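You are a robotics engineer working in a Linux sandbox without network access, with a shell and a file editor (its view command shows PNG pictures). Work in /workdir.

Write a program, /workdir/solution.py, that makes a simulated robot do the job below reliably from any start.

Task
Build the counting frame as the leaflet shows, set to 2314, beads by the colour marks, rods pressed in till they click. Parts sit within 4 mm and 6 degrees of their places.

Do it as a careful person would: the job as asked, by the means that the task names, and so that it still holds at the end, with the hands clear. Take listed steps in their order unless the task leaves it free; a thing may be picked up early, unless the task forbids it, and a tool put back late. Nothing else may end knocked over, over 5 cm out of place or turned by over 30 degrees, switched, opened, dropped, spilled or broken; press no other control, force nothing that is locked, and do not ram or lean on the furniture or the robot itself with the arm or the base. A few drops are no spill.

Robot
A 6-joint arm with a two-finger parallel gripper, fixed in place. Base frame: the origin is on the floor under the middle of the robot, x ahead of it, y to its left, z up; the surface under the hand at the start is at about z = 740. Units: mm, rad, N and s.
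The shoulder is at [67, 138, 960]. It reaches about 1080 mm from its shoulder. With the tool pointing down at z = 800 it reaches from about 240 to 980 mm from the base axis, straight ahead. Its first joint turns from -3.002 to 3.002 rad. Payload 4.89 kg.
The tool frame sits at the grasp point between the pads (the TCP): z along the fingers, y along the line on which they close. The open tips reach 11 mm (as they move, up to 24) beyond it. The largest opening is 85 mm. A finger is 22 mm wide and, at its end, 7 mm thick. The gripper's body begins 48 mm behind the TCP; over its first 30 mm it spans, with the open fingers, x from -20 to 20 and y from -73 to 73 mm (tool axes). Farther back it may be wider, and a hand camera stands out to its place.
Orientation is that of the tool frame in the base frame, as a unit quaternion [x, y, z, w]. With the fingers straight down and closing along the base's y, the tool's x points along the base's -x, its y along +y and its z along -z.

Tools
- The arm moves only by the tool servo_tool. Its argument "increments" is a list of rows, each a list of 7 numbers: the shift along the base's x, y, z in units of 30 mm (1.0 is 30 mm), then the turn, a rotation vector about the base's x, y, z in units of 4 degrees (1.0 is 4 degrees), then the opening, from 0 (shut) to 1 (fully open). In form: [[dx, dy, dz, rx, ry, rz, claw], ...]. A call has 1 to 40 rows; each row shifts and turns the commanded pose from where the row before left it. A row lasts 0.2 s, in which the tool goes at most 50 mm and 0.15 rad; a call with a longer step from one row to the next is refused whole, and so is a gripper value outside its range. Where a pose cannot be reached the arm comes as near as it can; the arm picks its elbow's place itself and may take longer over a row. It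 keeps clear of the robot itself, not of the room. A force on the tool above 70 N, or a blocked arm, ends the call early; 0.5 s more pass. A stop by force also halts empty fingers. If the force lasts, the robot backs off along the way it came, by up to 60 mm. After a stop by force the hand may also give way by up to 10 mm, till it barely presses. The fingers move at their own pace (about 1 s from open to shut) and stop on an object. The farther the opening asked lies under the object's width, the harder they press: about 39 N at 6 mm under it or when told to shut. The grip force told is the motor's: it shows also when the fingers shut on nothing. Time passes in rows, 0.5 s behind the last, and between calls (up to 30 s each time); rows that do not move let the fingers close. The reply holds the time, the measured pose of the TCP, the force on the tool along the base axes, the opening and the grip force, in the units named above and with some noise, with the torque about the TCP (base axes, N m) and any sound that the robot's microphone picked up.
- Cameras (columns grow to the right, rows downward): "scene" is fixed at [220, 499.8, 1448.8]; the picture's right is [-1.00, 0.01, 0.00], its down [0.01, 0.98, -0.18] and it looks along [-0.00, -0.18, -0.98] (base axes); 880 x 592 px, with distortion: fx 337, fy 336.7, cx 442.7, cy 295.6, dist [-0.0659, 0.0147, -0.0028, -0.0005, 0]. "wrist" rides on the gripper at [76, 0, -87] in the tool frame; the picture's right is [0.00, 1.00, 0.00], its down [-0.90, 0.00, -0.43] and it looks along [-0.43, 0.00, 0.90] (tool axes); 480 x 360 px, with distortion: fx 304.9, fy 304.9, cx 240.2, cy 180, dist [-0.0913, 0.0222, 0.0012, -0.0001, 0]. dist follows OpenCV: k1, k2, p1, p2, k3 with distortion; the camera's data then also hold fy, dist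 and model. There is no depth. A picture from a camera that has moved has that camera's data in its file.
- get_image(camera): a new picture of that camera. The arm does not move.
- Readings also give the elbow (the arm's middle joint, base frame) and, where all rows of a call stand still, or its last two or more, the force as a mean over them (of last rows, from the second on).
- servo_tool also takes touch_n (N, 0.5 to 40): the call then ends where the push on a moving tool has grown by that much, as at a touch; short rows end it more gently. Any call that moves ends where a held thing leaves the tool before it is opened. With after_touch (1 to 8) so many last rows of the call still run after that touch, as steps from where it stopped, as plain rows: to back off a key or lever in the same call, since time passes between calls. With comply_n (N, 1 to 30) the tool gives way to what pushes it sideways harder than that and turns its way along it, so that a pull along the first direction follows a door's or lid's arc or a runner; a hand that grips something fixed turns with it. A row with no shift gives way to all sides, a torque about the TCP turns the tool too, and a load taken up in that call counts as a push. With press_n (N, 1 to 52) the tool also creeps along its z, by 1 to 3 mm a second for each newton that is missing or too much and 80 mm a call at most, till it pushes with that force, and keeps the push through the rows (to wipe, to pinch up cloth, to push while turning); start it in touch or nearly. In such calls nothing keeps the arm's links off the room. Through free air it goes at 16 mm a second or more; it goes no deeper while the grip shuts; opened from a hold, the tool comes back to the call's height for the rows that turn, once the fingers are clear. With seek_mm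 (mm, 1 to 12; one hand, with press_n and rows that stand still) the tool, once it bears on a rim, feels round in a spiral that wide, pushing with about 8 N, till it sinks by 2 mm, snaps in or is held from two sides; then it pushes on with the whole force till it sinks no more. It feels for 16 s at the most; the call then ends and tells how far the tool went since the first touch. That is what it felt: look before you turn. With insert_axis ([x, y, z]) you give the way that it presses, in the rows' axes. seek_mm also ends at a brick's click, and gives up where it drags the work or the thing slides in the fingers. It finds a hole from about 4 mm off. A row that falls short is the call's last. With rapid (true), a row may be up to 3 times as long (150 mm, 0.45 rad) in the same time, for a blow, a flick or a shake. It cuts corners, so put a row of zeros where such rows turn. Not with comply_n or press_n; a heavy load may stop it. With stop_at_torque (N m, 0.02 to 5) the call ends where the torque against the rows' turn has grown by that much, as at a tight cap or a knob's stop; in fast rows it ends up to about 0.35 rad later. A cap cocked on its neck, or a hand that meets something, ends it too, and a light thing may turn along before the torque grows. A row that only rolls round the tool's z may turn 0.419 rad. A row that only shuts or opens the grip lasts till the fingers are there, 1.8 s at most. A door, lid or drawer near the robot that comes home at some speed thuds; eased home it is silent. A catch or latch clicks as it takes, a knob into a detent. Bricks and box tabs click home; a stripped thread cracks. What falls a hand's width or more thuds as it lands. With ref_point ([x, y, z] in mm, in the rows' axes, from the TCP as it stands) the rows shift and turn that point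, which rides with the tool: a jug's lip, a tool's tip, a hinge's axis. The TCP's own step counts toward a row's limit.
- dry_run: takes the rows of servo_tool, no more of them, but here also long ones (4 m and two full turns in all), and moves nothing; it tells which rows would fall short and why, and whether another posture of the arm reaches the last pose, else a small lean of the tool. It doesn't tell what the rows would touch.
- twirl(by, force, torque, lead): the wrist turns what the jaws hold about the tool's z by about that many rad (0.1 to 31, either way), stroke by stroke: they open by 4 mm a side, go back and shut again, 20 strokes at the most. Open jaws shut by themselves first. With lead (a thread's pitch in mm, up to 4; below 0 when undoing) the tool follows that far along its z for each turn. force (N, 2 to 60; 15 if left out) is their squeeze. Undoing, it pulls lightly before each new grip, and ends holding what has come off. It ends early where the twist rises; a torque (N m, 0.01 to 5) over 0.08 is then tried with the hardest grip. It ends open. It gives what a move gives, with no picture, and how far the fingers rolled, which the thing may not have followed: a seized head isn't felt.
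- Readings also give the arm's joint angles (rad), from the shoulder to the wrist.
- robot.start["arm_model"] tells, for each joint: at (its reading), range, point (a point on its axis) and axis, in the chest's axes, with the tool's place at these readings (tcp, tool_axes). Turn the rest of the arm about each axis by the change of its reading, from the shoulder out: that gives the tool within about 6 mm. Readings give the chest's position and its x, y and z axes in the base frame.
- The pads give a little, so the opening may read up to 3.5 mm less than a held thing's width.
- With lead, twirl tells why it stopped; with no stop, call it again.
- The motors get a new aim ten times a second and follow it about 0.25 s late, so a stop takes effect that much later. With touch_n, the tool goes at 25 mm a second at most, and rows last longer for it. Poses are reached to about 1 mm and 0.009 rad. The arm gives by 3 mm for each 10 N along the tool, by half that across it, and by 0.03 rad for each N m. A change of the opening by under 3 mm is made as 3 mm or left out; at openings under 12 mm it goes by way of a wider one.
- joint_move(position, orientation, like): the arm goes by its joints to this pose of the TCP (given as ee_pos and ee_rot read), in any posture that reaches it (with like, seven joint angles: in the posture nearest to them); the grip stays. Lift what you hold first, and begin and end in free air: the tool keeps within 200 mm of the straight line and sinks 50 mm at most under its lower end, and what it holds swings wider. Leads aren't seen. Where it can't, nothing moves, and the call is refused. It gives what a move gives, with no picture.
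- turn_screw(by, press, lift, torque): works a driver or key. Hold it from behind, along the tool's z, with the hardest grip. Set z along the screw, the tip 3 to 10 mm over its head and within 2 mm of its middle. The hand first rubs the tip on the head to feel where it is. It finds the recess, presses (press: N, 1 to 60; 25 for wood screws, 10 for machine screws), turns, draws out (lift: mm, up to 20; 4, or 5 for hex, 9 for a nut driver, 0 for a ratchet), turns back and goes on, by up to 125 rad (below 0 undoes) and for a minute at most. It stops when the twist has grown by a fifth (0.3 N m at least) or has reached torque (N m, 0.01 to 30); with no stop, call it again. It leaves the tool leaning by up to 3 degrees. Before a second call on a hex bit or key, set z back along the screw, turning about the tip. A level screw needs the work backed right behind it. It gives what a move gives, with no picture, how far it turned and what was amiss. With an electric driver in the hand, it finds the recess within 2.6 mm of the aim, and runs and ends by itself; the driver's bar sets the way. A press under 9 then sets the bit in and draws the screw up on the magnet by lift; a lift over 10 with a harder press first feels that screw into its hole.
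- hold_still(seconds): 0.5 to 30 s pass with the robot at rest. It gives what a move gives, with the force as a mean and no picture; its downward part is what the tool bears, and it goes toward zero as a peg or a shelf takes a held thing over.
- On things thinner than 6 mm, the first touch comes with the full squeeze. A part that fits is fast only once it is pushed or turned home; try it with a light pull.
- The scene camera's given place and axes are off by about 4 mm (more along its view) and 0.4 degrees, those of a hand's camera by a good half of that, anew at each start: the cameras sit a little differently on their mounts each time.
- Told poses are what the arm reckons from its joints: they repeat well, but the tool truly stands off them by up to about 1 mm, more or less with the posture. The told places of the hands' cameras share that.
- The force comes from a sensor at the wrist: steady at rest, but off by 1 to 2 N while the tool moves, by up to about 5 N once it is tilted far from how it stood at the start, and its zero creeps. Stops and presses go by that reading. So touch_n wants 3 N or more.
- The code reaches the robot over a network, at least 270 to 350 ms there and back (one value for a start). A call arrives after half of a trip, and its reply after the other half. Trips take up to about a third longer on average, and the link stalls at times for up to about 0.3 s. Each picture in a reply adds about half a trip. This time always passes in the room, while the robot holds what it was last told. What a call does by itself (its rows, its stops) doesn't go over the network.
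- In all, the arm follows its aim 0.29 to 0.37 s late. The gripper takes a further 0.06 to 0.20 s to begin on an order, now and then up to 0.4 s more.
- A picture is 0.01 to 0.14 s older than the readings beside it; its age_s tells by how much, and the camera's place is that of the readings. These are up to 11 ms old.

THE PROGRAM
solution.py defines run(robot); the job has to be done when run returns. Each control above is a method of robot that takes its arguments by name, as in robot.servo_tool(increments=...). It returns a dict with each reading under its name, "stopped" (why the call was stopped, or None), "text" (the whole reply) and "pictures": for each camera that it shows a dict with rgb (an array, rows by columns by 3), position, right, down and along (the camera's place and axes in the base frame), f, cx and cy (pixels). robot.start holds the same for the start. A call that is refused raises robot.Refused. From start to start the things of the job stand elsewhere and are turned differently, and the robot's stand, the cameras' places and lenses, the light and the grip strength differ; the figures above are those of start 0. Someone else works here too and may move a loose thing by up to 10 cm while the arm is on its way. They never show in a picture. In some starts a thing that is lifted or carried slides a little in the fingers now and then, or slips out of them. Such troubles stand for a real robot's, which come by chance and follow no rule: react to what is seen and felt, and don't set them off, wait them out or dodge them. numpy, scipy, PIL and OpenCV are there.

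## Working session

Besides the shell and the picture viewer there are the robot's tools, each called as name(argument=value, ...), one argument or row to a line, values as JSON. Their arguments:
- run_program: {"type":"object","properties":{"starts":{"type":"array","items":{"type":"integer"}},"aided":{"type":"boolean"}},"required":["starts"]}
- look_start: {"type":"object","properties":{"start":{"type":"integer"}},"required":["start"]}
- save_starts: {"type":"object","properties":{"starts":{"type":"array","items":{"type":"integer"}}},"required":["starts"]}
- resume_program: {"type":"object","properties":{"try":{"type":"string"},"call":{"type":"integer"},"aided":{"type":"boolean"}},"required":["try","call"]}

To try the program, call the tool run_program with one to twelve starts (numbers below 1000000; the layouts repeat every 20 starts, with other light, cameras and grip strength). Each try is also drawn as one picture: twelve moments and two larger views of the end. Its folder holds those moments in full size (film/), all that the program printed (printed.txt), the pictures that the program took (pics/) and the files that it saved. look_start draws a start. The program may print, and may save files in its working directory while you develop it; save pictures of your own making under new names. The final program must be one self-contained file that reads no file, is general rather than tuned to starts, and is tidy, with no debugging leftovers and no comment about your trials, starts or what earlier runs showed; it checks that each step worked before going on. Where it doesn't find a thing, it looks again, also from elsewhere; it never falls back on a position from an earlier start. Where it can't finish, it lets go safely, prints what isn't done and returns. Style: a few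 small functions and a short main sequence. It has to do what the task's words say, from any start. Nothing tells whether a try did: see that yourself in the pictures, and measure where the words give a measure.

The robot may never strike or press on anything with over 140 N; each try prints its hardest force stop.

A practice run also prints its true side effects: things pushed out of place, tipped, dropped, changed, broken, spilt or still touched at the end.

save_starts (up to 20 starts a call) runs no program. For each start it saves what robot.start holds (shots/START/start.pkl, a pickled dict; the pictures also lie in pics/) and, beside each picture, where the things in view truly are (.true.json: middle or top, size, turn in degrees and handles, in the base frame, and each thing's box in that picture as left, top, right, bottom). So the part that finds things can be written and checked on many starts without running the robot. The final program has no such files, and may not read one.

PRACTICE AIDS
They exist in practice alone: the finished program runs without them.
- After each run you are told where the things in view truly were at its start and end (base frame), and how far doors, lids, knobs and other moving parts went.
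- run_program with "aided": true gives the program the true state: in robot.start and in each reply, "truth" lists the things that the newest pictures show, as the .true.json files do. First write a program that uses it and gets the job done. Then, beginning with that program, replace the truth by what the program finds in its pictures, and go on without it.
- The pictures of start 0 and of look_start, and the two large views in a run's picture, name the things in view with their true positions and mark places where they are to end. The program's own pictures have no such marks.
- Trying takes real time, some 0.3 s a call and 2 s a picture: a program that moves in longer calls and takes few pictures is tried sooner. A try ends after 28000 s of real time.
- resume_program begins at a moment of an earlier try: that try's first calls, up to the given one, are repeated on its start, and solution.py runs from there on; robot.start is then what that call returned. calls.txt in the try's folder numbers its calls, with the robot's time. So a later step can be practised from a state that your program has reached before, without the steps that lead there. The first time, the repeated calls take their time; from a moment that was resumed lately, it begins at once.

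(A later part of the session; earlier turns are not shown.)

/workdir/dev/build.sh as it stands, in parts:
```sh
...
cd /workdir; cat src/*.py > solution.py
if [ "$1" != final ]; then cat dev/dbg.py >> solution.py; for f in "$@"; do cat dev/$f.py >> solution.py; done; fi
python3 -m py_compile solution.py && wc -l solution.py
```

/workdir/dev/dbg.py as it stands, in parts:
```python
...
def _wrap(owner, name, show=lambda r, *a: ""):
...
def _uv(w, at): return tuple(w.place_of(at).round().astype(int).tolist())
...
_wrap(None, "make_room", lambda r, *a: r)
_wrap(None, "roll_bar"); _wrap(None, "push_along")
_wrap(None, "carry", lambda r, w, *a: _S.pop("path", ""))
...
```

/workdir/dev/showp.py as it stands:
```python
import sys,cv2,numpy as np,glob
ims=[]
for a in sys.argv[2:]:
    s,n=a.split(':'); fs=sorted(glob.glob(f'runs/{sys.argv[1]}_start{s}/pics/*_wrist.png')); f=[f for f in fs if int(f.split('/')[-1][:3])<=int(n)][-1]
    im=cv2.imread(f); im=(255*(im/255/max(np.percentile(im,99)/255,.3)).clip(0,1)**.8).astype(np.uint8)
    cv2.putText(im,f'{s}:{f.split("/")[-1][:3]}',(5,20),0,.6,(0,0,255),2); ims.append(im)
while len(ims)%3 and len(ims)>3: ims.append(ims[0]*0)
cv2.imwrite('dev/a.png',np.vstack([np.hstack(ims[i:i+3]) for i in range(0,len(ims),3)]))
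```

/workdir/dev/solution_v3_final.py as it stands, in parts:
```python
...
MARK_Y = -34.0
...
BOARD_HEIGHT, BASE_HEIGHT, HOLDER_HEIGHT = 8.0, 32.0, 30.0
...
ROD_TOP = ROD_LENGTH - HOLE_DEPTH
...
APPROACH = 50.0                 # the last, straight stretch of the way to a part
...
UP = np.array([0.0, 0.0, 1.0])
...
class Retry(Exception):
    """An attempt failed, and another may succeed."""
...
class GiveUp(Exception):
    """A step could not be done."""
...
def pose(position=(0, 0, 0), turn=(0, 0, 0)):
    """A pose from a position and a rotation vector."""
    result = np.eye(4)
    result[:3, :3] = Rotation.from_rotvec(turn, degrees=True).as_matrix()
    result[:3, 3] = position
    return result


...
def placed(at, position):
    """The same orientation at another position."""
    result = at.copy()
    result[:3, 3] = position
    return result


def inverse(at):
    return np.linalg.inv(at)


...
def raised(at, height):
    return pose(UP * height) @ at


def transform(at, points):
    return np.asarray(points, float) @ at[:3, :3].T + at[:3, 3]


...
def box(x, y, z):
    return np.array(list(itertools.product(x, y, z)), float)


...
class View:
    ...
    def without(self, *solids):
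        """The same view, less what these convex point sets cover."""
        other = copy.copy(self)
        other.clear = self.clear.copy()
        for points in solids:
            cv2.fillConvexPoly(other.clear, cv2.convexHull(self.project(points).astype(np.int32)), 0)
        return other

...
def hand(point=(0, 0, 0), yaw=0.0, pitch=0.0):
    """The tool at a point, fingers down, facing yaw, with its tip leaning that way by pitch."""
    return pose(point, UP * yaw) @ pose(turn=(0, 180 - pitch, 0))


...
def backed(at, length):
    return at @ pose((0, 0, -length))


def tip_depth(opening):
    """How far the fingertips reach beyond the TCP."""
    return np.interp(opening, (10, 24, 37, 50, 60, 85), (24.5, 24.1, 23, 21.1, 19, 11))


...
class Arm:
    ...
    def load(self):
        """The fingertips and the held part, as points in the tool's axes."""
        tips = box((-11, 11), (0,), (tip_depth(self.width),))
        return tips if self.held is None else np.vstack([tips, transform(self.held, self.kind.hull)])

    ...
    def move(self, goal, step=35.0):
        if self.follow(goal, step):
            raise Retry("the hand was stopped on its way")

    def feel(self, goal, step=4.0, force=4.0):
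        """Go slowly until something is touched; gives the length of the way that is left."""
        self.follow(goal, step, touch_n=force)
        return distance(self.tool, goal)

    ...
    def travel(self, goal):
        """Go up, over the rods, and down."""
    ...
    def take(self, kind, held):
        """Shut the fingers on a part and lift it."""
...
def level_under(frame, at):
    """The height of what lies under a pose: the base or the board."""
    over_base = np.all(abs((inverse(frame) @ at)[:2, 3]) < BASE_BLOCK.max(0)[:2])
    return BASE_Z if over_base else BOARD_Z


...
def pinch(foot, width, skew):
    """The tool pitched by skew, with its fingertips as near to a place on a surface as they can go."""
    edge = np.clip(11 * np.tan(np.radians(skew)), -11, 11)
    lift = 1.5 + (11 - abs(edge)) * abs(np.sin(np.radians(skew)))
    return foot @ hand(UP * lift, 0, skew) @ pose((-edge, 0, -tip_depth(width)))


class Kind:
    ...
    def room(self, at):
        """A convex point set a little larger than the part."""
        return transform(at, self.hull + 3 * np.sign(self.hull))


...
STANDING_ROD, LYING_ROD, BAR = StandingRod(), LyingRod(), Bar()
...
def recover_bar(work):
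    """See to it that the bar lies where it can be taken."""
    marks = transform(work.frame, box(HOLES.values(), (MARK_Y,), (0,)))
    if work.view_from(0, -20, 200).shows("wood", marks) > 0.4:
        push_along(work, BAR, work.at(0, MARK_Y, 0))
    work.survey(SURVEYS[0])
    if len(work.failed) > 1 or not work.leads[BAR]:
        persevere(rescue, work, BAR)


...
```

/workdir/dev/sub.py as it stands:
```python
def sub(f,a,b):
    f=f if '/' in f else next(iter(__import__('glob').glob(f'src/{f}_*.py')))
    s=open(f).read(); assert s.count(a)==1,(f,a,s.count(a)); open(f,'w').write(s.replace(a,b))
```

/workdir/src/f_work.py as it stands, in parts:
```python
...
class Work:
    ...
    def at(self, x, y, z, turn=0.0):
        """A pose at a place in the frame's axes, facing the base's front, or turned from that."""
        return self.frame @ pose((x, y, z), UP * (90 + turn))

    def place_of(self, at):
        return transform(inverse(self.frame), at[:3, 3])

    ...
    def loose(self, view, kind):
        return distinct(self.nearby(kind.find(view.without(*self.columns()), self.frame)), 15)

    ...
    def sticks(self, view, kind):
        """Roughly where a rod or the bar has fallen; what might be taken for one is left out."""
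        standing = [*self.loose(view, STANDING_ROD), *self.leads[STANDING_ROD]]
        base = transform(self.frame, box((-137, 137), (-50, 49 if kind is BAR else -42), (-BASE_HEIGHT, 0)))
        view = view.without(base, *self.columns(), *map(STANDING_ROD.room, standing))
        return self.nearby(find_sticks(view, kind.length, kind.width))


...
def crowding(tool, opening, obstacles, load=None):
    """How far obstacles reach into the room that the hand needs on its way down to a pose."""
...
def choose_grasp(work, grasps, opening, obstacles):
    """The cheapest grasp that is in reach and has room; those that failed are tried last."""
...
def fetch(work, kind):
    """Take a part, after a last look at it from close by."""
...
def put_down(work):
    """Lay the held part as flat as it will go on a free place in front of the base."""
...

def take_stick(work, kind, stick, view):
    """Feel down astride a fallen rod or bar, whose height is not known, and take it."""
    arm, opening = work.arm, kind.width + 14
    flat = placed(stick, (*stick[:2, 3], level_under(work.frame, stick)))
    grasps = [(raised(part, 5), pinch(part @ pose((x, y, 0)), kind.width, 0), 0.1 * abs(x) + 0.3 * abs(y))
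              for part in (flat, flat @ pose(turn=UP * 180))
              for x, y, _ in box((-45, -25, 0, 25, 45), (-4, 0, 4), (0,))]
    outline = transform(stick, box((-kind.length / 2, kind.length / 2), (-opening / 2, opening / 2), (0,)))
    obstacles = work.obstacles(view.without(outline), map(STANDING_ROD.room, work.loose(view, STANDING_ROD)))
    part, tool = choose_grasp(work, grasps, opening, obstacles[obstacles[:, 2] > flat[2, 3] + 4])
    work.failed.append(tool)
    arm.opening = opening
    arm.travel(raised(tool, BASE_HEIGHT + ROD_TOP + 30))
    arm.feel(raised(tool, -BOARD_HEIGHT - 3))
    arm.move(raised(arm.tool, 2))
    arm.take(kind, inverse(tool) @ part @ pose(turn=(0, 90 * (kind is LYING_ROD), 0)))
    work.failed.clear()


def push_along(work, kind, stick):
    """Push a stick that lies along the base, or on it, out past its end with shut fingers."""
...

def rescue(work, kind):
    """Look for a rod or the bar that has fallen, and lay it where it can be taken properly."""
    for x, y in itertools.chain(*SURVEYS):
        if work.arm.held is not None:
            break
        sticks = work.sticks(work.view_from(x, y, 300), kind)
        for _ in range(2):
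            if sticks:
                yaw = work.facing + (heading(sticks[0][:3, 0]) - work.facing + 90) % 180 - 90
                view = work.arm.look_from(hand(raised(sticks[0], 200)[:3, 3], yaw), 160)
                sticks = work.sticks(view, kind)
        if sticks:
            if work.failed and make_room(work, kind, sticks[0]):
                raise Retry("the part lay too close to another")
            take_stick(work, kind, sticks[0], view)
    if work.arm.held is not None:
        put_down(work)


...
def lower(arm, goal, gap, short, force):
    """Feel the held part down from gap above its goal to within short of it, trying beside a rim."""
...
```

run_program(
  starts=[210,211,212,213,214,215,216,217,218,219],
)

```text
start 210: the program ran to its end; ended at 672 s after 366 calls; force stops 0; side effects: none; picture: runs/032_start210/film.png
truly, at the start (base frame, mm): counting bead middle [771.0, 495.0, 757.0], turned -45.0 degrees; counting bead middle [250.0, 663.0, 757.0], turned -144.0 degrees; counting bead middle [807.0, 373.0, 757.0], turned 163.0 degrees; counting bead middle [353.0, 735.0, 757.0], turned -45.0 degrees; counting bead middle [626.0, 357.0, 757.0], turned -45.0 degrees; counting bead middle [868.0, 431.0, 757.0], turned 14.0 degrees; counting bead middle [402.0, 673.0, 757.0], turned -45.0 degrees; counting bead middle [754.0, 297.0, 754.0], turned -38.0 degrees; counting bead middle [352.0, 614.0, 757.0], turned -45.0 degrees; counting bead middle [700.0, 424.0, 757.0], turned -45.0 degrees; top bar middle [495.0, 495.0, 757.0], turned -42.0 degrees; wooden rod middle [416.0, 792.0, 821.0], turned -135.0 degrees; wooden rod middle [452.0, 829.0, 821.0], turned -135.0 degrees; wooden rod middle [452.0,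 755.0, 821.0], turned -135.0 degrees; wooden rod middle [489.0, 792.0, 821.0], turned -135.0 degrees
truly, at the end (base frame, mm): counting bead middle [524.0, 657.0, 807.0], turned -135.0 degrees; counting bead middle [525.0, 656.0, 789.0], turned 133.0 degrees; counting bead middle [569.0, 613.0, 825.0], turned 70.0 degrees; counting bead middle [569.0, 612.0, 807.0], turned -135.0 degrees; counting bead middle [569.0, 613.0, 789.0], turned -149.0 degrees; counting bead middle [612.0, 568.0, 789.0], turned 96.0 degrees; counting bead middle [656.0, 525.0, 807.0], turned 45.0 degrees; counting bead middle [656.0, 525.0, 825.0], turned -44.0 degrees; counting bead middle [656.0, 525.0, 789.0], turned 45.0 degrees; counting bead middle [656.0, 525.0, 843.0], turned 45.0 degrees; top bar middle [591.0, 591.0, 888.0], turned -45.0 degrees; wooden rod middle [569.0, 613.0, 825.0], turned -135.0 degrees; wooden rod middle [656.0, 525.0, 825.0], turned -135.0 degrees; wooden rod middle [525.0, 656.0, 825.0], turned -135.0 degrees; wooden rod middle [612.0, 569.0, 825.0], turned -135.0 degrees; counting frame base middle [591.0, 591.0, 764.0], turned -45.0 degrees

start 211: the program ran to its end; ended at 730 s after 367 calls; force stops 0; side effects: none; picture: runs/032_start211/film.png
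truly, at the start (base frame, mm): counting bead middle [665.0, 389.0, 757.0], turned -45.0 degrees; counting bead middle [184.0, 573.0, 757.0], turned -45.0 degrees; counting bead middle [756.0, 195.0, 749.0], turned -72.0 degrees; counting bead middle [247.0, 629.0, 757.0], turned -45.0 degrees; counting bead middle [520.0, 251.0, 757.0], turned -45.0 degrees; counting bead middle [804.0, 251.0, 749.0], turned -173.0 degrees; counting bead middle [296.0, 567.0, 757.0], turned -45.0 degrees; counting bead middle [590.0, 209.0, 757.0], turned -45.0 degrees; counting bead middle [246.0, 508.0, 757.0], turned -45.0 degrees; counting bead middle [594.0, 318.0, 757.0], turned -45.0 degrees; top bar middle [389.0, 389.0, 757.0], turned -42.0 degrees; wooden rod middle [310.0, 686.0, 821.0], turned -135.0 degrees; wooden rod middle [346.0, 723.0, 821.0], turned -135.0 degrees; wooden rod middle [346.0, 649.0, 821.0], turned -135.0 degrees; wooden rod middle [383.0, 686.0, 821.0], turned -135.0 degrees; yellow t-shirt middle [129.0, 780.0, 792.0], its own corners (two of the hem, then the upper outer ends) [[189.0, 876.0, 795.0], [241.0, 821.0, 789.0], [196.0, 753.0, 791.0], [106.0, 846.0, 792.0]], the middle of its top edge [207.0, 861.0, 791.0], 27% lying open
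truly, at the end (base frame, mm): counting bead middle [419.0, 550.0, 807.0], turned -133.0 degrees; counting bead middle [419.0, 551.0, 789.0], turned -136.0 degrees; counting bead middle [462.0, 506.0, 825.0], turned -157.0 degrees; counting bead middle [463.0, 505.0, 807.0], turned -134.0 degrees; counting bead middle [462.0, 506.0, 789.0], turned -135.0 degrees; counting bead middle [506.0, 463.0, 789.0], turned -81.0 degrees; counting bead middle [551.0, 419.0, 825.0], turned 45.0 degrees; counting bead middle [551.0, 419.0, 807.0], turned 45.0 degrees; counting bead middle [550.0, 419.0, 789.0], turned 60.0 degrees; counting bead middle [551.0, 420.0, 843.0], turned 45.0 degrees; top bar middle [484.0, 485.0, 888.0], turned -45.0 degrees; wooden rod middle [462.0, 506.0, 825.0], turned -135.0 degrees; wooden rod middle [550.0, 419.0, 825.0], turned -135.0 degrees; wooden rod middle [419.0, 550.0, 825.0], turned -135.0 degrees; wooden rod middle [506.0, 463.0, 825.0], turned -135.0 degrees; counting frame base middle [484.0, 484.0, 764.0], turned -45.0 degrees

start 212: the program ran to its end; ended at 760 s after 396 calls; force stops 0; side effects: none; picture: runs/032_start212/film.png
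truly, at the start (base frame, mm): counting bead middle [806.0, 389.0, 757.0], turned -45.0 degrees; counting bead middle [319.0, 593.0, 757.0], turned 134.0 degrees; counting bead middle [917.0, 239.0, 749.0], turned 48.0 degrees; counting bead middle [389.0, 629.0, 757.0], turned -45.0 degrees; counting bead middle [661.0, 251.0, 757.0], turned -45.0 degrees; counting bead middle [956.0, 297.0, 749.0], turned -33.0 degrees; counting bead middle [437.0, 567.0, 757.0], turned -45.0 degrees; counting bead middle [831.0, 194.0, 749.0], turned 69.0 degrees; counting bead middle [387.0, 508.0, 757.0], turned -45.0 degrees; counting bead middle [735.0, 318.0, 757.0], turned -45.0 degrees; top bar middle [530.0, 389.0, 757.0], turned -42.0 degrees; wooden rod middle [451.0, 686.0, 821.0], turned -135.0 degrees; wooden rod middle [488.0, 723.0, 821.0], turned -135.0 degrees; wooden rod middle [488.0, 649.0, 821.0], turned -135.0 degrees; wooden rod middle [525.0, 686.0, 821.0], turned -135.0 degrees
truly, at the end (base frame, mm): counting bead middle [560.0, 549.0, 807.0], turned -116.0 degrees; counting bead middle [560.0, 549.0, 789.0], turned 43.0 degrees; counting bead middle [605.0, 506.0, 825.0], turned -46.0 degrees; counting bead middle [604.0, 506.0, 807.0], turned -125.0 degrees; counting bead middle [604.0, 506.0, 789.0], turned -135.0 degrees; counting bead middle [648.0, 462.0, 789.0], turned 57.0 degrees; counting bead middle [692.0, 420.0, 807.0], turned 46.0 degrees; counting bead middle [692.0, 419.0, 843.0], turned 159.0 degrees; counting bead middle [691.0, 418.0, 789.0], turned 45.0 degrees; counting bead middle [691.0, 418.0, 825.0], turned 26.0 degrees; top bar middle [626.0, 484.0, 888.0], turned -45.0 degrees; wooden rod middle [604.0, 506.0, 825.0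], turned -135.0 degrees; wooden rod middle [692.0, 419.0, 825.0], turned -135.0 degrees; wooden rod middle [560.0, 550.0, 825.0], turned -135.0 degrees; wooden rod middle [648.0, 463.0, 825.0], turned -135.0 degrees; counting frame base middle [626.0, 485.0, 764.0], turned -45.0 degrees
truly, parts that move: room door lever turns from 0 (shut) to 40 (open) degrees: -0 at the start, -0 to -0 on the way, -0 at the end

start 213: the program ran to its end; ended at 675 s after 357 calls; force stops 0; side effects: none; picture: runs/032_start213/film.png
truly, at the start (base frame, mm): counting bead middle [877.0, 389.0, 757.0], turned -45.0 degrees; counting bead middle [379.0, 581.0, 757.0], turned 97.0 degrees; counting bead middle [898.0, 272.0, 757.0], turned -33.0 degrees; counting bead middle [459.0, 629.0, 757.0], turned -45.0 degrees; counting bead middle [732.0, 251.0, 757.0], turned -45.0 degrees; counting bead middle [967.0, 214.0, 749.0], turned 97.0 degrees; counting bead middle [508.0, 567.0, 757.0], turned -45.0 degrees; counting bead middle [839.0, 184.0, 757.0], turned -50.0 degrees; counting bead middle [458.0, 508.0, 757.0], turned -45.0 degrees; counting bead middle [806.0, 318.0, 757.0], turned -45.0 degrees; top bar middle [601.0, 389.0, 757.0], turned -42.0 degrees; wooden rod middle [522.0, 686.0, 821.0], turned -135.0 degrees; wooden rod middle [558.0, 723.0, 821.0], turned -135.0 degrees; wooden rod middle [558.0, 649.0, 821.0], turned -135.0 degrees; wooden rod middle [595.0, 686.0, 821.0], turned -135.0 degrees
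truly, at the end (base frame, mm): counting bead middle [631.0, 550.0, 807.0], turned -135.0 degrees; counting bead middle [631.0, 550.0, 789.0], turned 5.0 degrees; counting bead middle [675.0, 506.0, 825.0], turned -116.0 degrees; counting bead middle [675.0, 506.0, 807.0], turned -136.0 degrees; counting bead middle [675.0, 506.0, 789.0], turned -136.0 degrees; counting bead middle [718.0, 462.0, 789.0], turned -177.0 degrees; counting bead middle [762.0, 419.0, 807.0], turned 45.0 degrees; counting bead middle [763.0, 420.0, 825.0], turned 37.0 degrees; counting bead middle [762.0, 418.0, 789.0], turned 45.0 degrees; counting bead middle [762.0, 418.0, 843.0], turned 45.0 degrees; top bar middle [697.0, 484.0, 888.0], turned -45.0 degrees; wooden rod middle [675.0, 506.0, 825.0], turned -135.0 degrees; wooden rod middle [762.0, 419.0, 825.0], turned -135.0 degrees; wooden rod middle [631.0, 550.0, 825.0], turned -135.0 degrees; wooden rod middle [718.0, 463.0, 825.0], turned -135.0 degrees; counting frame base middle [697.0, 485.0, 764.0], turned -45.0 degrees

start 214: the program ran to its end; ended at 714 s after 382 calls; force stops 0; side effects: none; picture: runs/032_start214/film.png
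truly, at the start (base frame, mm): counting bead middle [806.0, 389.0, 757.0], turned -45.0 degrees; counting bead middle [309.0, 593.0, 757.0], turned 22.0 degrees; counting bead middle [850.0, 214.0, 749.0], turned 119.0 degrees; counting bead middle [390.0, 666.0, 757.0], turned 69.0 degrees; counting bead middle [661.0, 251.0, 757.0], turned -45.0 degrees; counting bead middle [902.0, 290.0, 751.0], turned -174.0 degrees; counting bead middle [437.0, 567.0, 757.0], turned -45.0 degrees; counting bead middle [836.0, 127.0, 749.0], turned 94.0 degrees; counting bead middle [387.0, 508.0, 757.0], turned -45.0 degrees; counting bead middle [735.0, 318.0, 757.0], turned -45.0 degrees; top bar middle [530.0, 389.0, 757.0], turned -42.0 degrees; wooden rod middle [451.0, 686.0, 821.0], turned -135.0 degrees; wooden rod middle [488.0, 723.0, 821.0], turned -135.0 degrees; wooden rod middle [488.0, 649.0, 821.0], turned -135.0 degrees; wooden rod middle [525.0, 686.0, 821.0], turned -135.0 degrees; craft board middle [597.0, 456.0, 744.0], turned -45.0 degrees
truly, at the end (base frame, mm): counting bead middle [560.0, 549.0, 807.0], turned -112.0 degrees; counting bead middle [560.0, 550.0, 789.0], turned -81.0 degrees; counting bead middle [604.0, 506.0, 825.0], turned 27.0 degrees; counting bead middle [604.0, 506.0, 807.0], turned -45.0 degrees; counting bead middle [604.0, 507.0, 789.0], turned -135.0 degrees; counting bead middle [648.0, 463.0, 789.0], turned -150.0 degrees; counting bead middle [691.0, 419.0, 807.0], turned -8.0 degrees; counting bead middle [691.0, 420.0, 843.0], turned -179.0 degrees; counting bead middle [692.0, 420.0, 789.0], turned 21.0 degrees; counting bead middle [692.0, 419.0, 825.0], turned 45.0 degrees; top bar middle [625.0, 485.0,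 888.0], turned -45.0 degrees; wooden rod middle [604.0, 506.0, 825.0], turned -135.0 degrees; wooden rod middle [692.0, 419.0, 825.0], turned -135.0 degrees; wooden rod middle [560.0, 550.0, 825.0], turned -135.0 degrees; wooden rod middle [648.0, 463.0, 825.0], turned -135.0 degrees; counting frame base middle [626.0, 485.0, 764.0], turned -45.0 degrees

start 215: the program ran to its end; ended at 682 s after 360 calls; force stops 0; side effects: none; picture: runs/032_start215/film.png
truly, at the start (base frame, mm): counting bead middle [700.0, 354.0, 757.0], turned -45.0 degrees; counting bead middle [185.0, 522.0, 757.0], turned 57.0 degrees; counting bead middle [727.0, 116.0, 749.0], turned -18.0 degrees; counting bead middle [283.0, 594.0, 757.0], turned -45.0 degrees; counting bead middle [555.0, 216.0, 757.0], turned -45.0 degrees; counting bead middle [759.0, 274.0, 757.0], turned -166.0 degrees; counting bead middle [331.0, 532.0, 757.0], turned -45.0 degrees; counting bead middle [611.0, 126.0, 757.0], turned 163.0 degrees; counting bead middle [281.0, 472.0, 757.0], turned -45.0 degrees; counting bead middle [629.0, 283.0, 757.0], turned -45.0 degrees; top bar middle [424.0, 354.0, 757.0], turned -42.0 degrees; wooden rod middle [345.0, 651.0, 821.0], turned -135.0 degrees; wooden rod middle [382.0, 687.0, 821.0], turned -135.0 degrees; wooden rod middle [382.0, 614.0, 821.0], turned -135.0 degrees; wooden rod middle [419.0, 651.0, 821.0], turned -135.0 degrees; counting frame base middle [520.0, 449.0, 764.0], turned -45.0 degrees
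truly, at the end (base frame, mm): counting bead middle [454.0, 514.0, 807.0], turned -135.0 degrees; counting bead middle [454.0, 514.0, 789.0], turned -37.0 degrees; counting bead middle [498.0, 470.0, 825.0], turned -111.0 degrees; counting bead middle [498.0, 471.0, 807.0], turned -135.0 degrees; counting bead middle [498.0, 471.0, 789.0], turned -135.0 degrees; counting bead middle [542.0, 427.0, 789.0], turned -85.0 degrees; counting bead middle [586.0, 383.0, 825.0], turned 45.0 degrees; counting bead middle [585.0, 383.0, 807.0], turned -111.0 degrees; counting bead middle [585.0, 383.0, 789.0], turned 19.0 degrees; counting bead middle [585.0, 383.0, 843.0], turned 45.0 degrees; top bar middle [519.0, 449.0, 888.0], turned -45.0 degrees; wooden rod middle [498.0, 471.0, 825.0], turned -134.0 degrees; wooden rod middle [586.0, 383.0, 825.0], turned -135.0 degrees; wooden rod middle [454.0, 515.0, 825.0], turned -135.0 degrees; wooden rod middle [542.0, 427.0, 825.0], turned -135.0 degrees; counting frame base middle [520.0, 449.0, 764.0], turned -45.0 degrees

start 216: the program ran to its end; ended at 682 s after 364 calls; force stops 0; side effects: none; picture: runs/032_start216/film.png
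truly, at the start (base frame, mm): counting bead middle [665.0, 389.0, 757.0], turned -45.0 degrees; counting bead middle [184.0, 573.0, 757.0], turned -45.0 degrees; counting bead middle [749.0, 219.0, 749.0], turned 101.0 degrees; counting bead middle [247.0, 629.0, 757.0], turned -45.0 degrees; counting bead middle [520.0, 251.0, 757.0], turned -45.0 degrees; counting bead middle [828.0, 329.0, 749.0], turned -122.0 degrees; counting bead middle [296.0, 567.0, 757.0], turned -45.0 degrees; counting bead middle [649.0, 113.0, 749.0], turned 46.0 degrees; counting bead middle [246.0, 508.0, 757.0], turned -45.0 degrees; counting bead middle [594.0, 318.0, 757.0], turned -45.0 degrees; top bar middle [389.0, 389.0, 757.0], turned -42.0 degrees; wooden rod middle [310.0, 686.0, 821.0], turned -135.0 degrees; wooden rod middle [346.0, 723.0, 821.0], turned -135.0 degrees; wooden rod middle [346.0, 649.0, 821.0], turned -135.0 degrees; wooden rod middle [383.0, 686.0, 821.0], turned -135.0 degrees; yellow t-shirt middle [129.0, 780.0, 792.0], its own corners (two of the hem, then the upper outer ends) [[189.0, 876.0, 795.0], [241.0, 821.0, 789.0], [196.0, 753.0, 791.0], [106.0, 846.0, 792.0]], the middle of its top edge [207.0, 861.0, 791.0], 27% lying open
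truly, at the end (base frame, mm): counting bead middle [419.0, 550.0, 807.0], turned -146.0 degrees; counting bead middle [419.0, 550.0, 789.0], turned -135.0 degrees; counting bead middle [463.0, 506.0, 825.0], turned 13.0 degrees; counting bead middle [463.0, 505.0, 807.0], turned -132.0 degrees; counting bead middle [462.0, 506.0, 789.0], turned -146.0 degrees; counting bead middle [506.0, 463.0, 789.0], turned -37.0 degrees; counting bead middle [550.0, 419.0, 807.0], turned 44.0 degrees; counting bead middle [550.0, 419.0, 825.0], turned 133.0 degrees; counting bead middle [550.0, 419.0, 789.0], turned 44.0 degrees; counting bead middle [550.0, 419.0, 843.0], turned 45.0 degrees; top bar middle [484.0, 485.0, 888.0], turned -45.0 degrees; wooden rod middle [550.0, 419.0, 825.0], turned -135.0 degrees; wooden rod middle [419.0, 550.0, 825.0], turned -135.0 degrees; wooden rod middle [506.0, 462.0, 825.0], turned -135.0 degrees; counting frame base middle [485.0, 484.0, 764.0], turned -45.0 degrees; craft board middle [456.0, 456.0, 744.0], turned -45.0 degrees

start 217: the program ran to its end; ended at 970 s after 506 calls; force stops 0; side effects: none; picture: runs/032_start217/film.png
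truly, at the start (base frame, mm): counting bead middle [700.0, 283.0, 757.0], turned -45.0 degrees; counting bead middle [173.0, 447.0, 755.0], turned 51.0 degrees; counting bead middle [727.0, 127.0, 754.0], turned 106.0 degrees; counting bead middle [283.0, 523.0, 757.0], turned -45.0 degrees; counting bead middle [555.0, 145.0, 757.0], turned -45.0 degrees; counting bead middle [853.0, 220.0, 749.0], turned -173.0 degrees; counting bead middle [331.0, 461.0, 757.0], turned -45.0 degrees; counting bead middle [679.0, 79.0, 754.0], turned 47.0 degrees; counting bead middle [281.0, 402.0, 757.0], turned -45.0 degrees; counting bead middle [629.0, 212.0, 757.0], turned -45.0 degrees; top bar middle [424.0, 283.0, 757.0], turned -42.0 degrees; wooden rod middle [345.0, 580.0, 821.0], turned -135.0 degrees; wooden rod middle [382.0, 617.0, 821.0], turned -135.0 degrees; wooden rod middle [382.0, 543.0, 821.0], turned -135.0 degrees; wooden rod middle [418.0, 580.0, 821.0], turned -135.0 degrees; craft board middle [491.0, 350.0, 744.0], turned -45.0 degrees
truly, at the end (base frame, mm): counting bead middle [454.0, 444.0, 807.0], turned -135.0 degrees; counting bead middle [454.0, 445.0, 789.0], turned -47.0 degrees; counting bead middle [498.0, 399.0, 825.0], turned 105.0 degrees; counting bead middle [498.0, 400.0, 807.0], turned -115.0 degrees; counting bead middle [498.0, 401.0, 789.0], turned -135.0 degrees; counting bead middle [541.0, 357.0, 789.0], turned -88.0 degrees; counting bead middle [585.0, 313.0, 807.0], turned 44.0 degrees; counting bead middle [585.0, 314.0, 843.0], turned -134.0 degrees; counting bead middle [585.0, 313.0, 789.0], turned 58.0 degrees; counting bead middle [586.0, 314.0, 825.0], turned 27.0 degrees; top bar middle [519.0, 379.0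, 888.0], turned -45.0 degrees; wooden rod middle [585.0, 313.0, 825.0], turned -124.0 degrees; wooden rod middle [454.0, 444.0, 825.0], turned -135.0 degrees; wooden rod middle [542.0, 357.0, 825.0], turned -135.0 degrees; counting frame base middle [520.0, 379.0, 764.0], turned -45.0 degrees; craft board middle [491.0, 350.0, 744.0], turned -45.0 degrees

start 218: the program ran to its end; ended at 672 s after 368 calls; force stops 0; side effects: none; picture: runs/032_start218/film.png
truly, at the start (base frame, mm): counting bead middle [735.0, 389.0, 757.0], turned -45.0 degrees; counting bead middle [255.0, 573.0, 757.0], turned -45.0 degrees; counting bead middle [808.0, 201.0, 749.0], turned -154.0 degrees; counting bead middle [318.0, 629.0, 757.0], turned -45.0 degrees; counting bead middle [590.0, 251.0, 757.0], turned -45.0 degrees; counting bead middle [889.0, 331.0, 749.0], turned -156.0 degrees; counting bead middle [366.0, 567.0, 757.0], turned -45.0 degrees; counting bead middle [759.0, 149.0, 749.0], turned -117.0 degrees; counting bead middle [317.0, 508.0, 757.0], turned -45.0 degrees; counting bead middle [665.0, 318.0, 757.0], turned -45.0 degrees; top bar middle [460.0, 389.0, 757.0], turned -42.0 degrees; wooden rod middle [380.0, 686.0, 821.0], turned -135.0 degrees; wooden rod middle [417.0, 723.0, 821.0], turned -135.0 degrees; wooden rod middle [417.0, 649.0, 821.0], turned -135.0 degrees; wooden rod middle [454.0, 686.0, 821.0], turned -135.0 degrees; yellow t-shirt middle [200.0, 780.0, 792.0], its own corners (two of the hem, then the upper outer ends) [[260.0, 876.0, 795.0], [311.0, 821.0, 789.0], [267.0, 753.0, 791.0], [177.0, 846.0, 792.0]], the middle of its top edge [277.0, 861.0, 791.0], 27% lying open
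truly, at the end (base frame, mm): counting bead middle [489.0, 550.0, 807.0], turned -135.0 degrees; counting bead middle [490.0, 551.0, 789.0], turned -134.0 degrees; counting bead middle [533.0, 507.0, 825.0], turned 118.0 degrees; counting bead middle [534.0, 506.0, 807.0], turned -135.0 degrees; counting bead middle [533.0, 505.0, 789.0], turned -134.0 degrees; counting bead middle [578.0, 463.0, 789.0], turned -60.0 degrees; counting bead middle [621.0, 420.0, 807.0], turned 46.0 degrees; counting bead middle [621.0, 419.0, 843.0], turned -27.0 degrees; counting bead middle [621.0, 420.0, 789.0], turned 46.0 degrees; counting bead middle [620.0, 420.0, 825.0], turned 48.0 degrees; top bar middle [555.0, 485.0, 888.0], turned -45.0 degrees; wooden rod middle [533.0, 506.0, 825.0], turned -135.0 degrees; wooden rod middle [621.0, 419.0, 825.0], turned -134.0 degrees; wooden rod middle [489.0, 550.0, 825.0], turned -135.0 degrees; wooden rod middle [577.0, 463.0, 825.0], turned -135.0 degrees; counting frame base middle [555.0, 485.0, 764.0], turned -45.0 degrees
truly, parts that move: room door lever turns from 0 (shut) to 40 (open) degrees: -0 at the start, -0 to -0 on the way, -0 at the end

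start 219: the program ran to its end; ended at 726 s after 385 calls; force stops 0; side effects: none; picture: runs/032_start219/film.png
truly, at the start (base frame, mm): counting bead middle [771.0, 283.0, 757.0], turned -45.0 degrees; counting bead middle [255.0, 470.0, 757.0], turned 63.0 degrees; counting bead middle [799.0, 57.0, 749.0], turned 156.0 degrees; counting bead middle [349.0, 544.0, 757.0], turned -124.0 degrees; counting bead middle [626.0, 145.0, 757.0], turned -45.0 degrees; counting bead middle [903.0, 221.0, 752.0], turned -14.0 degrees; counting bead middle [402.0, 461.0, 757.0], turned -45.0 degrees; counting bead middle [697.0, 103.0, 757.0], turned -45.0 degrees; counting bead middle [352.0, 402.0, 757.0], turned -45.0 degrees; counting bead middle [700.0, 212.0, 757.0], turned -45.0 degrees; top bar middle [495.0, 283.0, 757.0], turned -42.0 degrees; wooden rod middle [416.0, 580.0, 821.0], turned -135.0 degrees; wooden rod middle [453.0, 617.0, 821.0], turned -135.0 degrees; wooden rod middle [453.0, 543.0, 821.0], turned -135.0 degrees; wooden rod middle [489.0, 580.0, 821.0], turned -135.0 degrees; craft board middle [562.0, 350.0, 744.0], turned -45.0 degrees
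truly, at the end (base frame, mm): counting bead middle [525.0, 444.0, 807.0], turned -136.0 degrees; counting bead middle [525.0, 444.0, 789.0], turned -28.0 degrees; counting bead middle [569.0, 400.0, 825.0], turned 65.0 degrees; counting bead middle [569.0, 400.0, 807.0], turned 136.0 degrees; counting bead middle [569.0, 400.0, 789.0], turned -134.0 degrees; counting bead middle [613.0, 356.0, 789.0], turned 149.0 degrees; counting bead middle [657.0, 313.0, 807.0], turned 45.0 degrees; counting bead middle [656.0, 312.0, 825.0], turned 46.0 degrees; counting bead middle [657.0, 313.0, 789.0], turned 45.0 degrees; counting bead middle [657.0, 312.0, 843.0], turned 62.0 degrees; top bar middle [591.0, 379.0, 888.0], turned -45.0 degrees; wooden rod middle [656.0, 312.0, 825.0], turned -135.0 degrees; wooden rod middle [525.0, 444.0, 825.0], turned -135.0 degrees; counting frame base middle [591.0, 378.0, 764.0], turned -45.0 degrees; craft board middle [562.0, 350.0, 744.0], turned -45.0 degrees; rod holder middle [453.0, 580.0, 763.0], turned -45.0 degrees
truly, parts that move: room door lever turns from 0 (shut) to 40 (open) degrees: -0 at the start, -0 to -0 on the way, -0 at the end
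```

```bash
cd /workdir; cat runs/032_start21*/printed.txt; python3 - <<'E'
import json,glob,numpy as np,cv2
ims=[]
for run,s in (('030',206),('032',216),('032',217),('032',219)):
    fs=sorted(glob.glob(f'runs/{run}_start{s}/pics/*wrist*.json'))
    f=[f for f in fs if 1049<json.load(open(f))['position'][2]<1055][-1]
    im=cv2.imread(f[:-5]+'.png'); im=(255*(im/255/max(np.percentile(im,99)/255,.3)).clip(0,1)**.8).astype(np.uint8)[40:260,60:420]
    im=np.ascontiguousarray(im); cv2.putText(im,f'{s}:{f.split("/")[-1][:3]}',(5,20),0,.6,(0,0,255),2); ims.append(im)
cv2.imwrite('dev/a.png',np.hstack(ims))
for s in (217,):
    fs=sorted(glob.glob(f'runs/032_start{s}/pics/*wrist*.json'))
    R=np.array([[1,-1],[1,1]])/2**.5
    print(' '.join(f"{f.split('/')[-1][:3]}:{(R@(np.array(json.load(open(f))['position'][:2])-(520,379))).round().astype(int).tolist()}{json.load(open(f))['position'][2]:.0f}" for f in fs).replace(', ',','))
E
```

```text
000:[156,-220]1108 002:[-3,-92]1067 004:[4,-74]1038 007:[4,-139]946 010:[79,0]957 012:[3,-74]948 015:[-72,2]957 017:[3,-10]1007 021:[-248,-186]1167 024:[2,-186]1167 026:[252,-186]1168 029:[-213,-82]1057 032:[-213,-56]998 041:[-91,-122]1003 057:[-264,-81]1057 061:[-265,-58]999 071:[-30,-122]1003 087:[-211,-29]1058 091:[-213,-6]999 101:[35,-122]1004 117:[-264,-30]1057 121:[-265,-6]999 137:[-248,-188]1167 139:[-93,-68]1055 141:[-88,-64]1054 152:[-249,-186]1167 154:[-89,-70]1055 156:[-89,-64]1055 166:[-248,-186]1168 169:[-95,-68]1056 171:[-88,-65]1055 181:[-247,-187]1168 184:[-93,-68]1056 186:[-88,-65]1056 197:[-249,-187]1167 200:[-94,-68]1054 202:[-89,-63]1056 212:[-248,-186]1167 214:[-95,-68]1056 216:[-88,-64]1055 226:[-247,-185]1168 228:[-92,-68]1055 230:[-88,-64]1055 241:[2,-166]1128 250:[168,-196]1057 254:[271,-93]925 261:[95,-202]943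 263:[95,-204]932 265:[95,-199]934 291:[-292,-299]1058 294:[-257,-313]874 302:[-167,-95]1031 304:[-160,-95]1032 312:[-44,-131]1052 315:[201,-36]1057 318:[196,-14]902 325:[197,-37]1056 328:[203,-45]910 337:[-167,-95]1030 345:[-46,-131]1052 347:[197,-239]1057 350:[192,-214]902 358:[-105,-96]1030 365:[-15,-132]1052 368:[-268,-163]1057 371:[-267,-139]902 379:[-105,-96]1030 387:[-14,-131]1051 389:[327,-133]1058 392:[311,-27]924 400:[-105,-96]1030 410:[-14,-132]1051 412:[342,16]1057 415:[349,47]901 423:[108,-95]1030 425:[109,-95]1022 434:[16,-130]1052 436:[-183,-254]1057 439:[-183,-225]902 446:[170,-95]1031 448:[172,-94]1026 458:[48,-131]1052 460:[-190,-174]1058 463:[-193,-151]902 471:[170,-94]1030 481:[48,-131]1051 483:[201,-137]1058 486:[215,-111]902 494:[170,-95]1031 504:[48,-130]1051 506:[322,-200]1058 509:[313,-93]924 516:[170,-96]1031 524:[48,-130]1052 526:[-15,-237]1057 530:[-113,-142]911 537:[-115,-110]1032
```

View /workdir/dev/a.png

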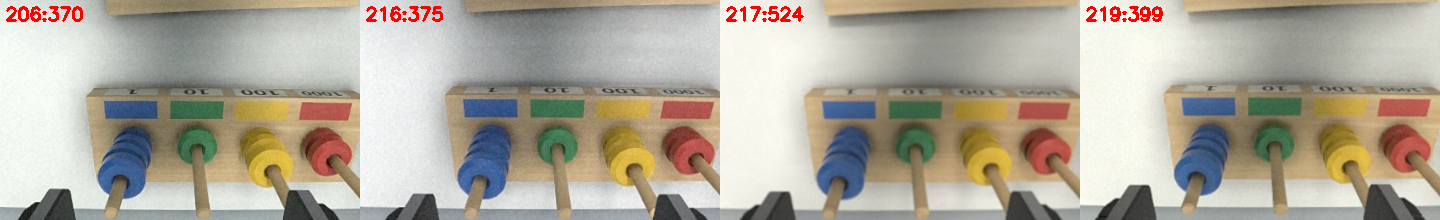

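```bash
cd /workdir && python3 dev/showp.py 032 217:141 217:156 217:230; sed -n 112,220p runs/032_start217/calls.txt | awk '{printf "%s:%s:%s ", $1,$2,substr($4,1,1)}'
```

```text
112:197.6:s 113:197.9:g 114:199.5:s 115:199.8:g 116:202.3:s 117:211.4:s 118:212.5:s 119:214.4:s 120:216.3:s 121:217.6:s 122:219.7:s 123:223.1:s 124:223.4:g 125:227.8:s 126:228.1:g 127:229.8:s 128:230.1:g 129:232.7:s 130:241.8:s 131:242.9:s 132:244.6:s 133:246.5:s 134:247.9:s 135:249.4:s 136:252.7:s 137:253.0:g 138:257.4:s 139:257.8:g 140:259.4:s 141:259.7:g 142:262.1:s 143:270.4:s 144:271.5:s 145:273.2:s 146:275.2:s 147:276.5:s 148:278.0:s 149:281.3:s 150:281.6:g 151:286.1:s 152:286.4:g 153:288.0:s 154:288.3:g 155:295.3:s 156:304.2:s 157:305.5:s 158:306.6:s 159:308.2:s 160:310.2:s 161:311.5:s 162:313.2:s 163:317.1:s 164:317.6:g 165:322.0:s 166:322.3:g 167:323.9:s 168:324.2:g 169:326.5:s 170:334.9:s 171:336.0:s 172:337.7:s 173:340.0:s 174:341.3:s 175:343.5:s 176:346.8:s 177:347.1:g 178:351.4:s 179:351.7:g 180:353.3:s 181:353.6:g 182:356.2:s 183:365.2:s 184:366.3:s 185:368.1:s 186:369.9:s 187:371.3:s 188:372.8:s 189:376.1:s 190:376.4:g 191:380.8:s 192:381.1:g 193:382.7:s 194:383.0:g 195:389.9:s 196:398.8:s 197:400.8:s 198:401.9:s 199:403.7:s 200:405.2:s 201:406.9:s 202:410.8:s 203:411.1:g 204:415.2:s 205:416.9:s 206:422.3:s 207:423.4:s 208:425.1:s 209:426.4:s 210:428.1:s 211:431.8:s 212:432.1:g 213:436.3:s 214:438.0:s 215:438.3:g 216:441.5:s 217:443.4:s 218:444.9:s 219:446.0:s 220:450.5:s 
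```

View /workdir/dev/a.png

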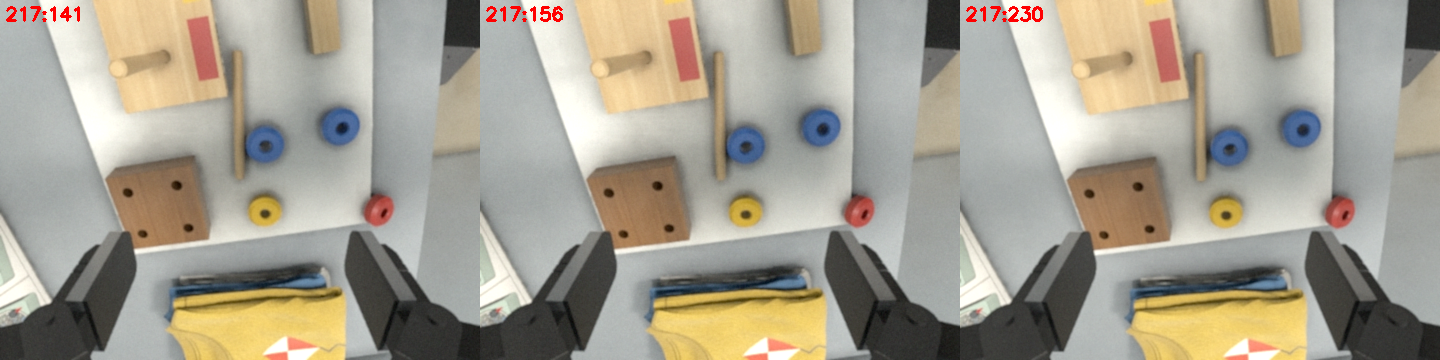

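```bash
cd /workdir && cat dev/sub.py dev/mkresume.py; cut -c1-150 dev/resume.py | head -30; sed -n 100,118p runs/029_start136/calls.txt | tr '\n' ';'; echo; sed -n 98,112p runs/032_start217/calls.txt | tr '\n' ';'
```

```text
def sub(f,a,b):
    f=f if '/' in f else next(iter(__import__('glob').glob(f'src/{f}_*.py')))
    s=open(f).read(); assert s.count(a)==1,(f,a,s.count(a)); open(f,'w').write(s.replace(a,b))
import sys,pickle,numpy as np
d=pickle.load(open(f'runs/{sys.argv[1]}/v{int(sys.argv[2]):03d}.pkl','rb'))
A=lambda x:'np.array(%r)'%np.asarray(x).tolist()
open('dev/resume.py','w').write(f'''
def find_base(work):
    a = work.arm; a.cast, a.mount, a.drift, work.frame = {A(d['cast'])}, {A(d['mount'])}, {A(d['drift'])}, {A(d['frame'])}
    work.stacks.update(COUNTS); a.width = a.opening = 85.0
    for k, l in {{ {', '.join(repr(k)+': ['+','.join(map(A,l))+']' for k,l in d['leads'].items())} }}.items():
        work.leads[{{"Bar": BAR, "StandingRod": STANDING_ROD, "LyingRod": LYING_ROD, **BEADS}}[k]] = l
_set_rod = set_rod
def set_rod(work, colour):
    if colour not in work.stacks: _set_rod(work, colour)
''')

def find_base(work):
    a = work.arm; a.cast, a.mount, a.drift, work.frame = np.array([0.9797297297297297, 1.0, 1.0135135135135136]), np.array([[0.9999930977120643, 0.003
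    work.stacks.update(COUNTS); a.width = a.opening = 85.0
    for k, l in { 'StandingRod': [], 'red': [], 'yellow': [], 'green': [], 'blue': [], 'Bar': [], 'LyingRod': [] }.items():
        work.leads[{"Bar": BAR, "StandingRod": STANDING_ROD, "LyingRod": LYING_ROD, **BEADS}[k]] = l
_set_rod = set_rod
def set_rod(work, colour):
    if colour not in work.stacks: _set_rod(work, colour)
100 174.2 s get_image;101 177.4 s servo_tool;102 179.4 s servo_tool;103 181.0 s servo_tool;104 182.4 s servo_tool;105 184.2 s servo_tool;106 185.9 s servo_tool;107 189.7 s servo_tool;108 190.8 s servo_tool;109 192.0 s servo_tool;110 193.2 s servo_tool;111 194.4 s servo_tool;112 198.1 s servo_tool;113 199.5 s servo_tool;114 203.3 s servo_tool;115 203.6 s get_image;116 207.1 s servo_tool;117 207.4 s get_image;118 209.2 s servo_tool;
98 166.0 s get_image;99 169.3 s servo_tool;100 171.2 s servo_tool;101 172.7 s servo_tool;102 174.0 s servo_tool;103 175.9 s servo_tool;104 177.6 s servo_tool;105 181.3 s servo_tool;106 182.4 s servo_tool;107 183.5 s servo_tool;108 187.7 s servo_tool;109 188.9 s servo_tool;110 192.8 s servo_tool;111 193.1 s get_image;112 197.6 s servo_tool;
```

```bash
cd /workdir && cp -r src dev/src_v3 && python3 - <<'E'
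exec(open('dev/sub.py').read())
s=open('src/f_work.py').read()
a=s.index('def take_stick('); b=s.index('def rescue(')
new='''def around_stick(work, kind, stick, view):
    """A fallen stick's pose on what it lies on, and the obstacles around it."""
    flat = placed(stick, (*stick[:2, 3], level_under(work.frame, stick)))
    outline = transform(stick, box((-1, 1), (-1, 1), (0,)) * (kind.length / 2, kind.width / 2 + 7, 0))
    obstacles = work.obstacles(view.without(outline), map(STANDING_ROD.room, work.loose(view, STANDING_ROD)))
    return flat, obstacles[obstacles[:, 2] > flat[2, 3] + 4]


def take_stick(work, kind, stick, obstacles):
    """Feel down astride a fallen rod or bar, whose height is not known, and take it."""
    arm, opening = work.arm, kind.width + 14
    grasps = [(raised(part, 5), pinch(part @ pose((x, y, 0)), kind.width, 0), 0.1 * abs(x) + 0.3 * abs(y))
              for part in (stick, stick @ pose(turn=UP * 180))
              for x, y, _ in box((-45, -25, 0, 25, 45), (-4, 0, 4), (0,))]
    part, tool = choose_grasp(work, grasps, opening, obstacles)
    work.failed.append(tool)
    arm.opening = opening
    arm.travel(raised(tool, BASE_HEIGHT + ROD_TOP + 30))
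    arm.feel(raised(tool, -BOARD_HEIGHT - 3))
    arm.move(raised(arm.tool, 2))
    arm.take(kind, inverse(tool) @ part @ pose(turn=(0, 90 * (kind is LYING_ROD), 0)))
    work.failed.clear()


def stroke(kind, stick, length, side):
    """Where shut fingers, leaning to one side, begin and end to push a stick this far along its x."""
    tips = (stick @ pose((x - kind.length / 2, 4 * side, 7), UP * 90) for x in (-40, length))
    return [backed(tip @ hand(pitch=-25 * side), tip_depth(0)) for tip in tips]


def push(arm, start, end, sink=0):
    """Make a stroke with shut fingers, lower by up to sink if the surface lies lower."""
    arm.opening = 0.0
    arm.travel(raised(start, 45))
    spare = arm.feel(raised(start, -sink)) - sink
    if spare < 3:
        start, end = (raised(at, min(spare + 2, 0)) for at in (start, end))
        arm.move(start)
        arm.feel(end, 5, 10)
    arm.move(backed(arm.tool, APPROACH))


def push_past_base(work, kind, stick):
    """Push a stick that lies along the base, or on it, out past its end."""
    x, y, z = work.place_of(stick)
    length = (150 if kind is BAR else 46) - (x - kind.length / 2)
    push(work.arm, *stroke(kind, work.at(x, y, z, -90), length, np.sign(y)))


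def push_free(work, kind, stick, obstacles):
    """Push a stick along its length out of a tight place, the way that has the most room."""
    ways = []
    for part, side in itertools.product((stick, stick @ pose(turn=UP * 180)), (-1, 1)):
        start, end = stroke(kind, part, 80, side)
        ahead = stroke(kind, part, 60 + kind.length, side)[1]
        ways.append((end, start, crowding(end, 0, obstacles) + crowding(ahead, 0, obstacles)))
    work.failed.clear()
    end, start = choose_grasp(work, ways, 0, obstacles)
    push(work.arm, start, end, BOARD_HEIGHT + 5)


def make_room(work, kind, stick, obstacles):
    """Get a stick that the fingers missed away from what is beside it; tells whether anything was done."""
    x, y, _ = work.place_of(stick)
    bars = [] if kind is BAR else work.leads[BAR]
    if abs(x) < 100 and 25 < abs(y) < 75 and abs(stick[:3, 0] @ work.frame[:3, 0]) > 0.95:
        push_past_base(work, kind, stick)
    elif any(np.all(abs((inverse(bar) @ stick)[:2, 3]) < (170, 35)) for bar in bars):
        fetch(work, BAR)
        put_down(work)
    elif len(work.failed) > 2:
        push_free(work, kind, stick, obstacles)
    else:
        return False
    return True


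'''
open('src/f_work.py','w').write(s[:a]+new+s[b:])
sub('f','''            if work.failed and make_room(work, kind, sticks[0]):
                raise Retry("the part lay too close to another")
            take_stick(work, kind, sticks[0], view)
''','''            stick, obstacles = around_stick(work, kind, sticks[0], view)
            if work.failed and make_room(work, kind, stick, obstacles):
                raise Retry("the part lay too close to another")
            take_stick(work, kind, stick, obstacles)
''')
sub('g','push_along(work, BAR, work.at(0, MARK_Y, 0))','push_past_base(work, BAR, work.at(0, MARK_Y, 0))')
sub('dev/dbg.py','_wrap(None, "push_along")','_wrap(None, "push_past_base"); _wrap(None, "push_free"); _wrap(None, "push", lambda r, a, s, e, *_: f"{_uv(_S[\'work\'], s)} {_uv(_S[\'work\'], e)} {s[:3,2]}")')
E
python3 dev/mkresume.py 029_start136 115 && sed -i 's/work.stacks.update(COUNTS)/work.stacks.update(red=0, yellow=0, green=0)/' dev/resume.py && cat > dev/rodonly.py <<'E'
def add_bead(*a): raise GiveUp("rods only")
E
dev/build.sh resume rodonly
```

```text
1338 solution.py
```

resume_program(
  try="029_start136",
  call=115,
  aided=true,
)

```text
start 136: the program ran to its end; ended at 525 s after 154 calls; force stops 0; side effects: none; picture: runs/033_start136/film.png
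truly, at the start (base frame, mm): counting bead middle [665.0, 389.0, 757.0], turned -45.0 degrees; counting bead middle [184.0, 573.0, 757.0], turned -45.0 degrees; counting bead middle [749.0, 219.0, 749.0], turned 101.0 degrees; counting bead middle [247.0, 629.0, 757.0], turned -45.0 degrees; counting bead middle [520.0, 251.0, 757.0], turned -45.0 degrees; counting bead middle [828.0, 329.0, 749.0], turned -122.0 degrees; counting bead middle [296.0, 567.0, 757.0], turned -45.0 degrees; counting bead middle [649.0, 113.0, 749.0], turned 46.0 degrees; counting bead middle [246.0, 508.0, 757.0], turned -45.0 degrees; counting bead middle [594.0, 318.0, 757.0], turned -45.0 degrees; top bar middle [389.0, 389.0, 757.0], turned -42.0 degrees; wooden rod middle [310.0, 686.0, 821.0], turned -135.0 degrees; wooden rod middle [346.0, 723.0, 821.0], turned -135.0 degrees; wooden rod middle [346.0, 649.0, 821.0], turned -135.0 degrees; wooden rod middle [383.0, 686.0, 821.0], turned -135.0 degrees; craft board middle [456.0, 456.0, 744.0], turned -45.0 degrees
truly, at the end (base frame, mm): counting bead middle [665.0, 389.0, 757.0], turned -45.0 degrees; counting bead middle [184.0, 573.0, 757.0], turned -45.0 degrees; counting bead middle [749.0, 219.0, 749.0], turned 101.0 degrees; counting bead middle [247.0, 629.0, 757.0], turned -45.0 degrees; counting bead middle [520.0, 251.0, 757.0], turned -45.0 degrees; counting bead middle [828.0, 329.0, 749.0], turned -122.0 degrees; counting bead middle [296.0, 567.0, 757.0], turned -45.0 degrees; counting bead middle [649.0, 113.0, 749.0], turned 46.0 degrees; counting bead middle [246.0, 508.0, 757.0], turned -45.0 degrees; counting bead middle [594.0, 318.0, 757.0], turned -45.0 degrees; top bar middle [389.0, 389.0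, 757.0], turned -42.0 degrees; wooden rod middle [463.0, 506.0, 825.0], turned -135.0 degrees; wooden rod middle [200.0, 708.0, 745.0], turned -50.0 degrees; wooden rod middle [419.0, 550.0, 825.0], turned -135.0 degrees; wooden rod middle [506.0, 462.0, 825.0], turned -135.0 degrees; counting frame base middle [485.0, 484.0, 764.0], turned -45.0 degrees
truly, parts that move: room door lever turns from 0 (shut) to 40 (open) degrees: -0 at the start, -0 to -0 on the way, -0 at the end
Stopped: the fingers missed the part. Not done: the blue rod, red bead 1, red bead 2, yellow bead 1, yellow bead 2, yellow bead 3, green bead 1, blue bead 1, blue bead 2, blue bead 3, blue bead 4, the top bar.
calls 154 t 524.5 events rescueLyingRod@37:fingers missed the part rescueLyingRod@50:fingers missed the part rescueLyingRod@63:fingers missed the part rescueLyingRod@76:part lay too close to an rescueLyingRod@89:fingers missed the part rescueLyingRod@102:fingers missed the part rescueLyingRod@115:fingers missed the part rescueLyingRod@126:part lay too close to an rescueLyingRod@139:fingers missed the part rescueLyingRod@152:fingers missed the part set_rodblue@152:fingers missed the part
```

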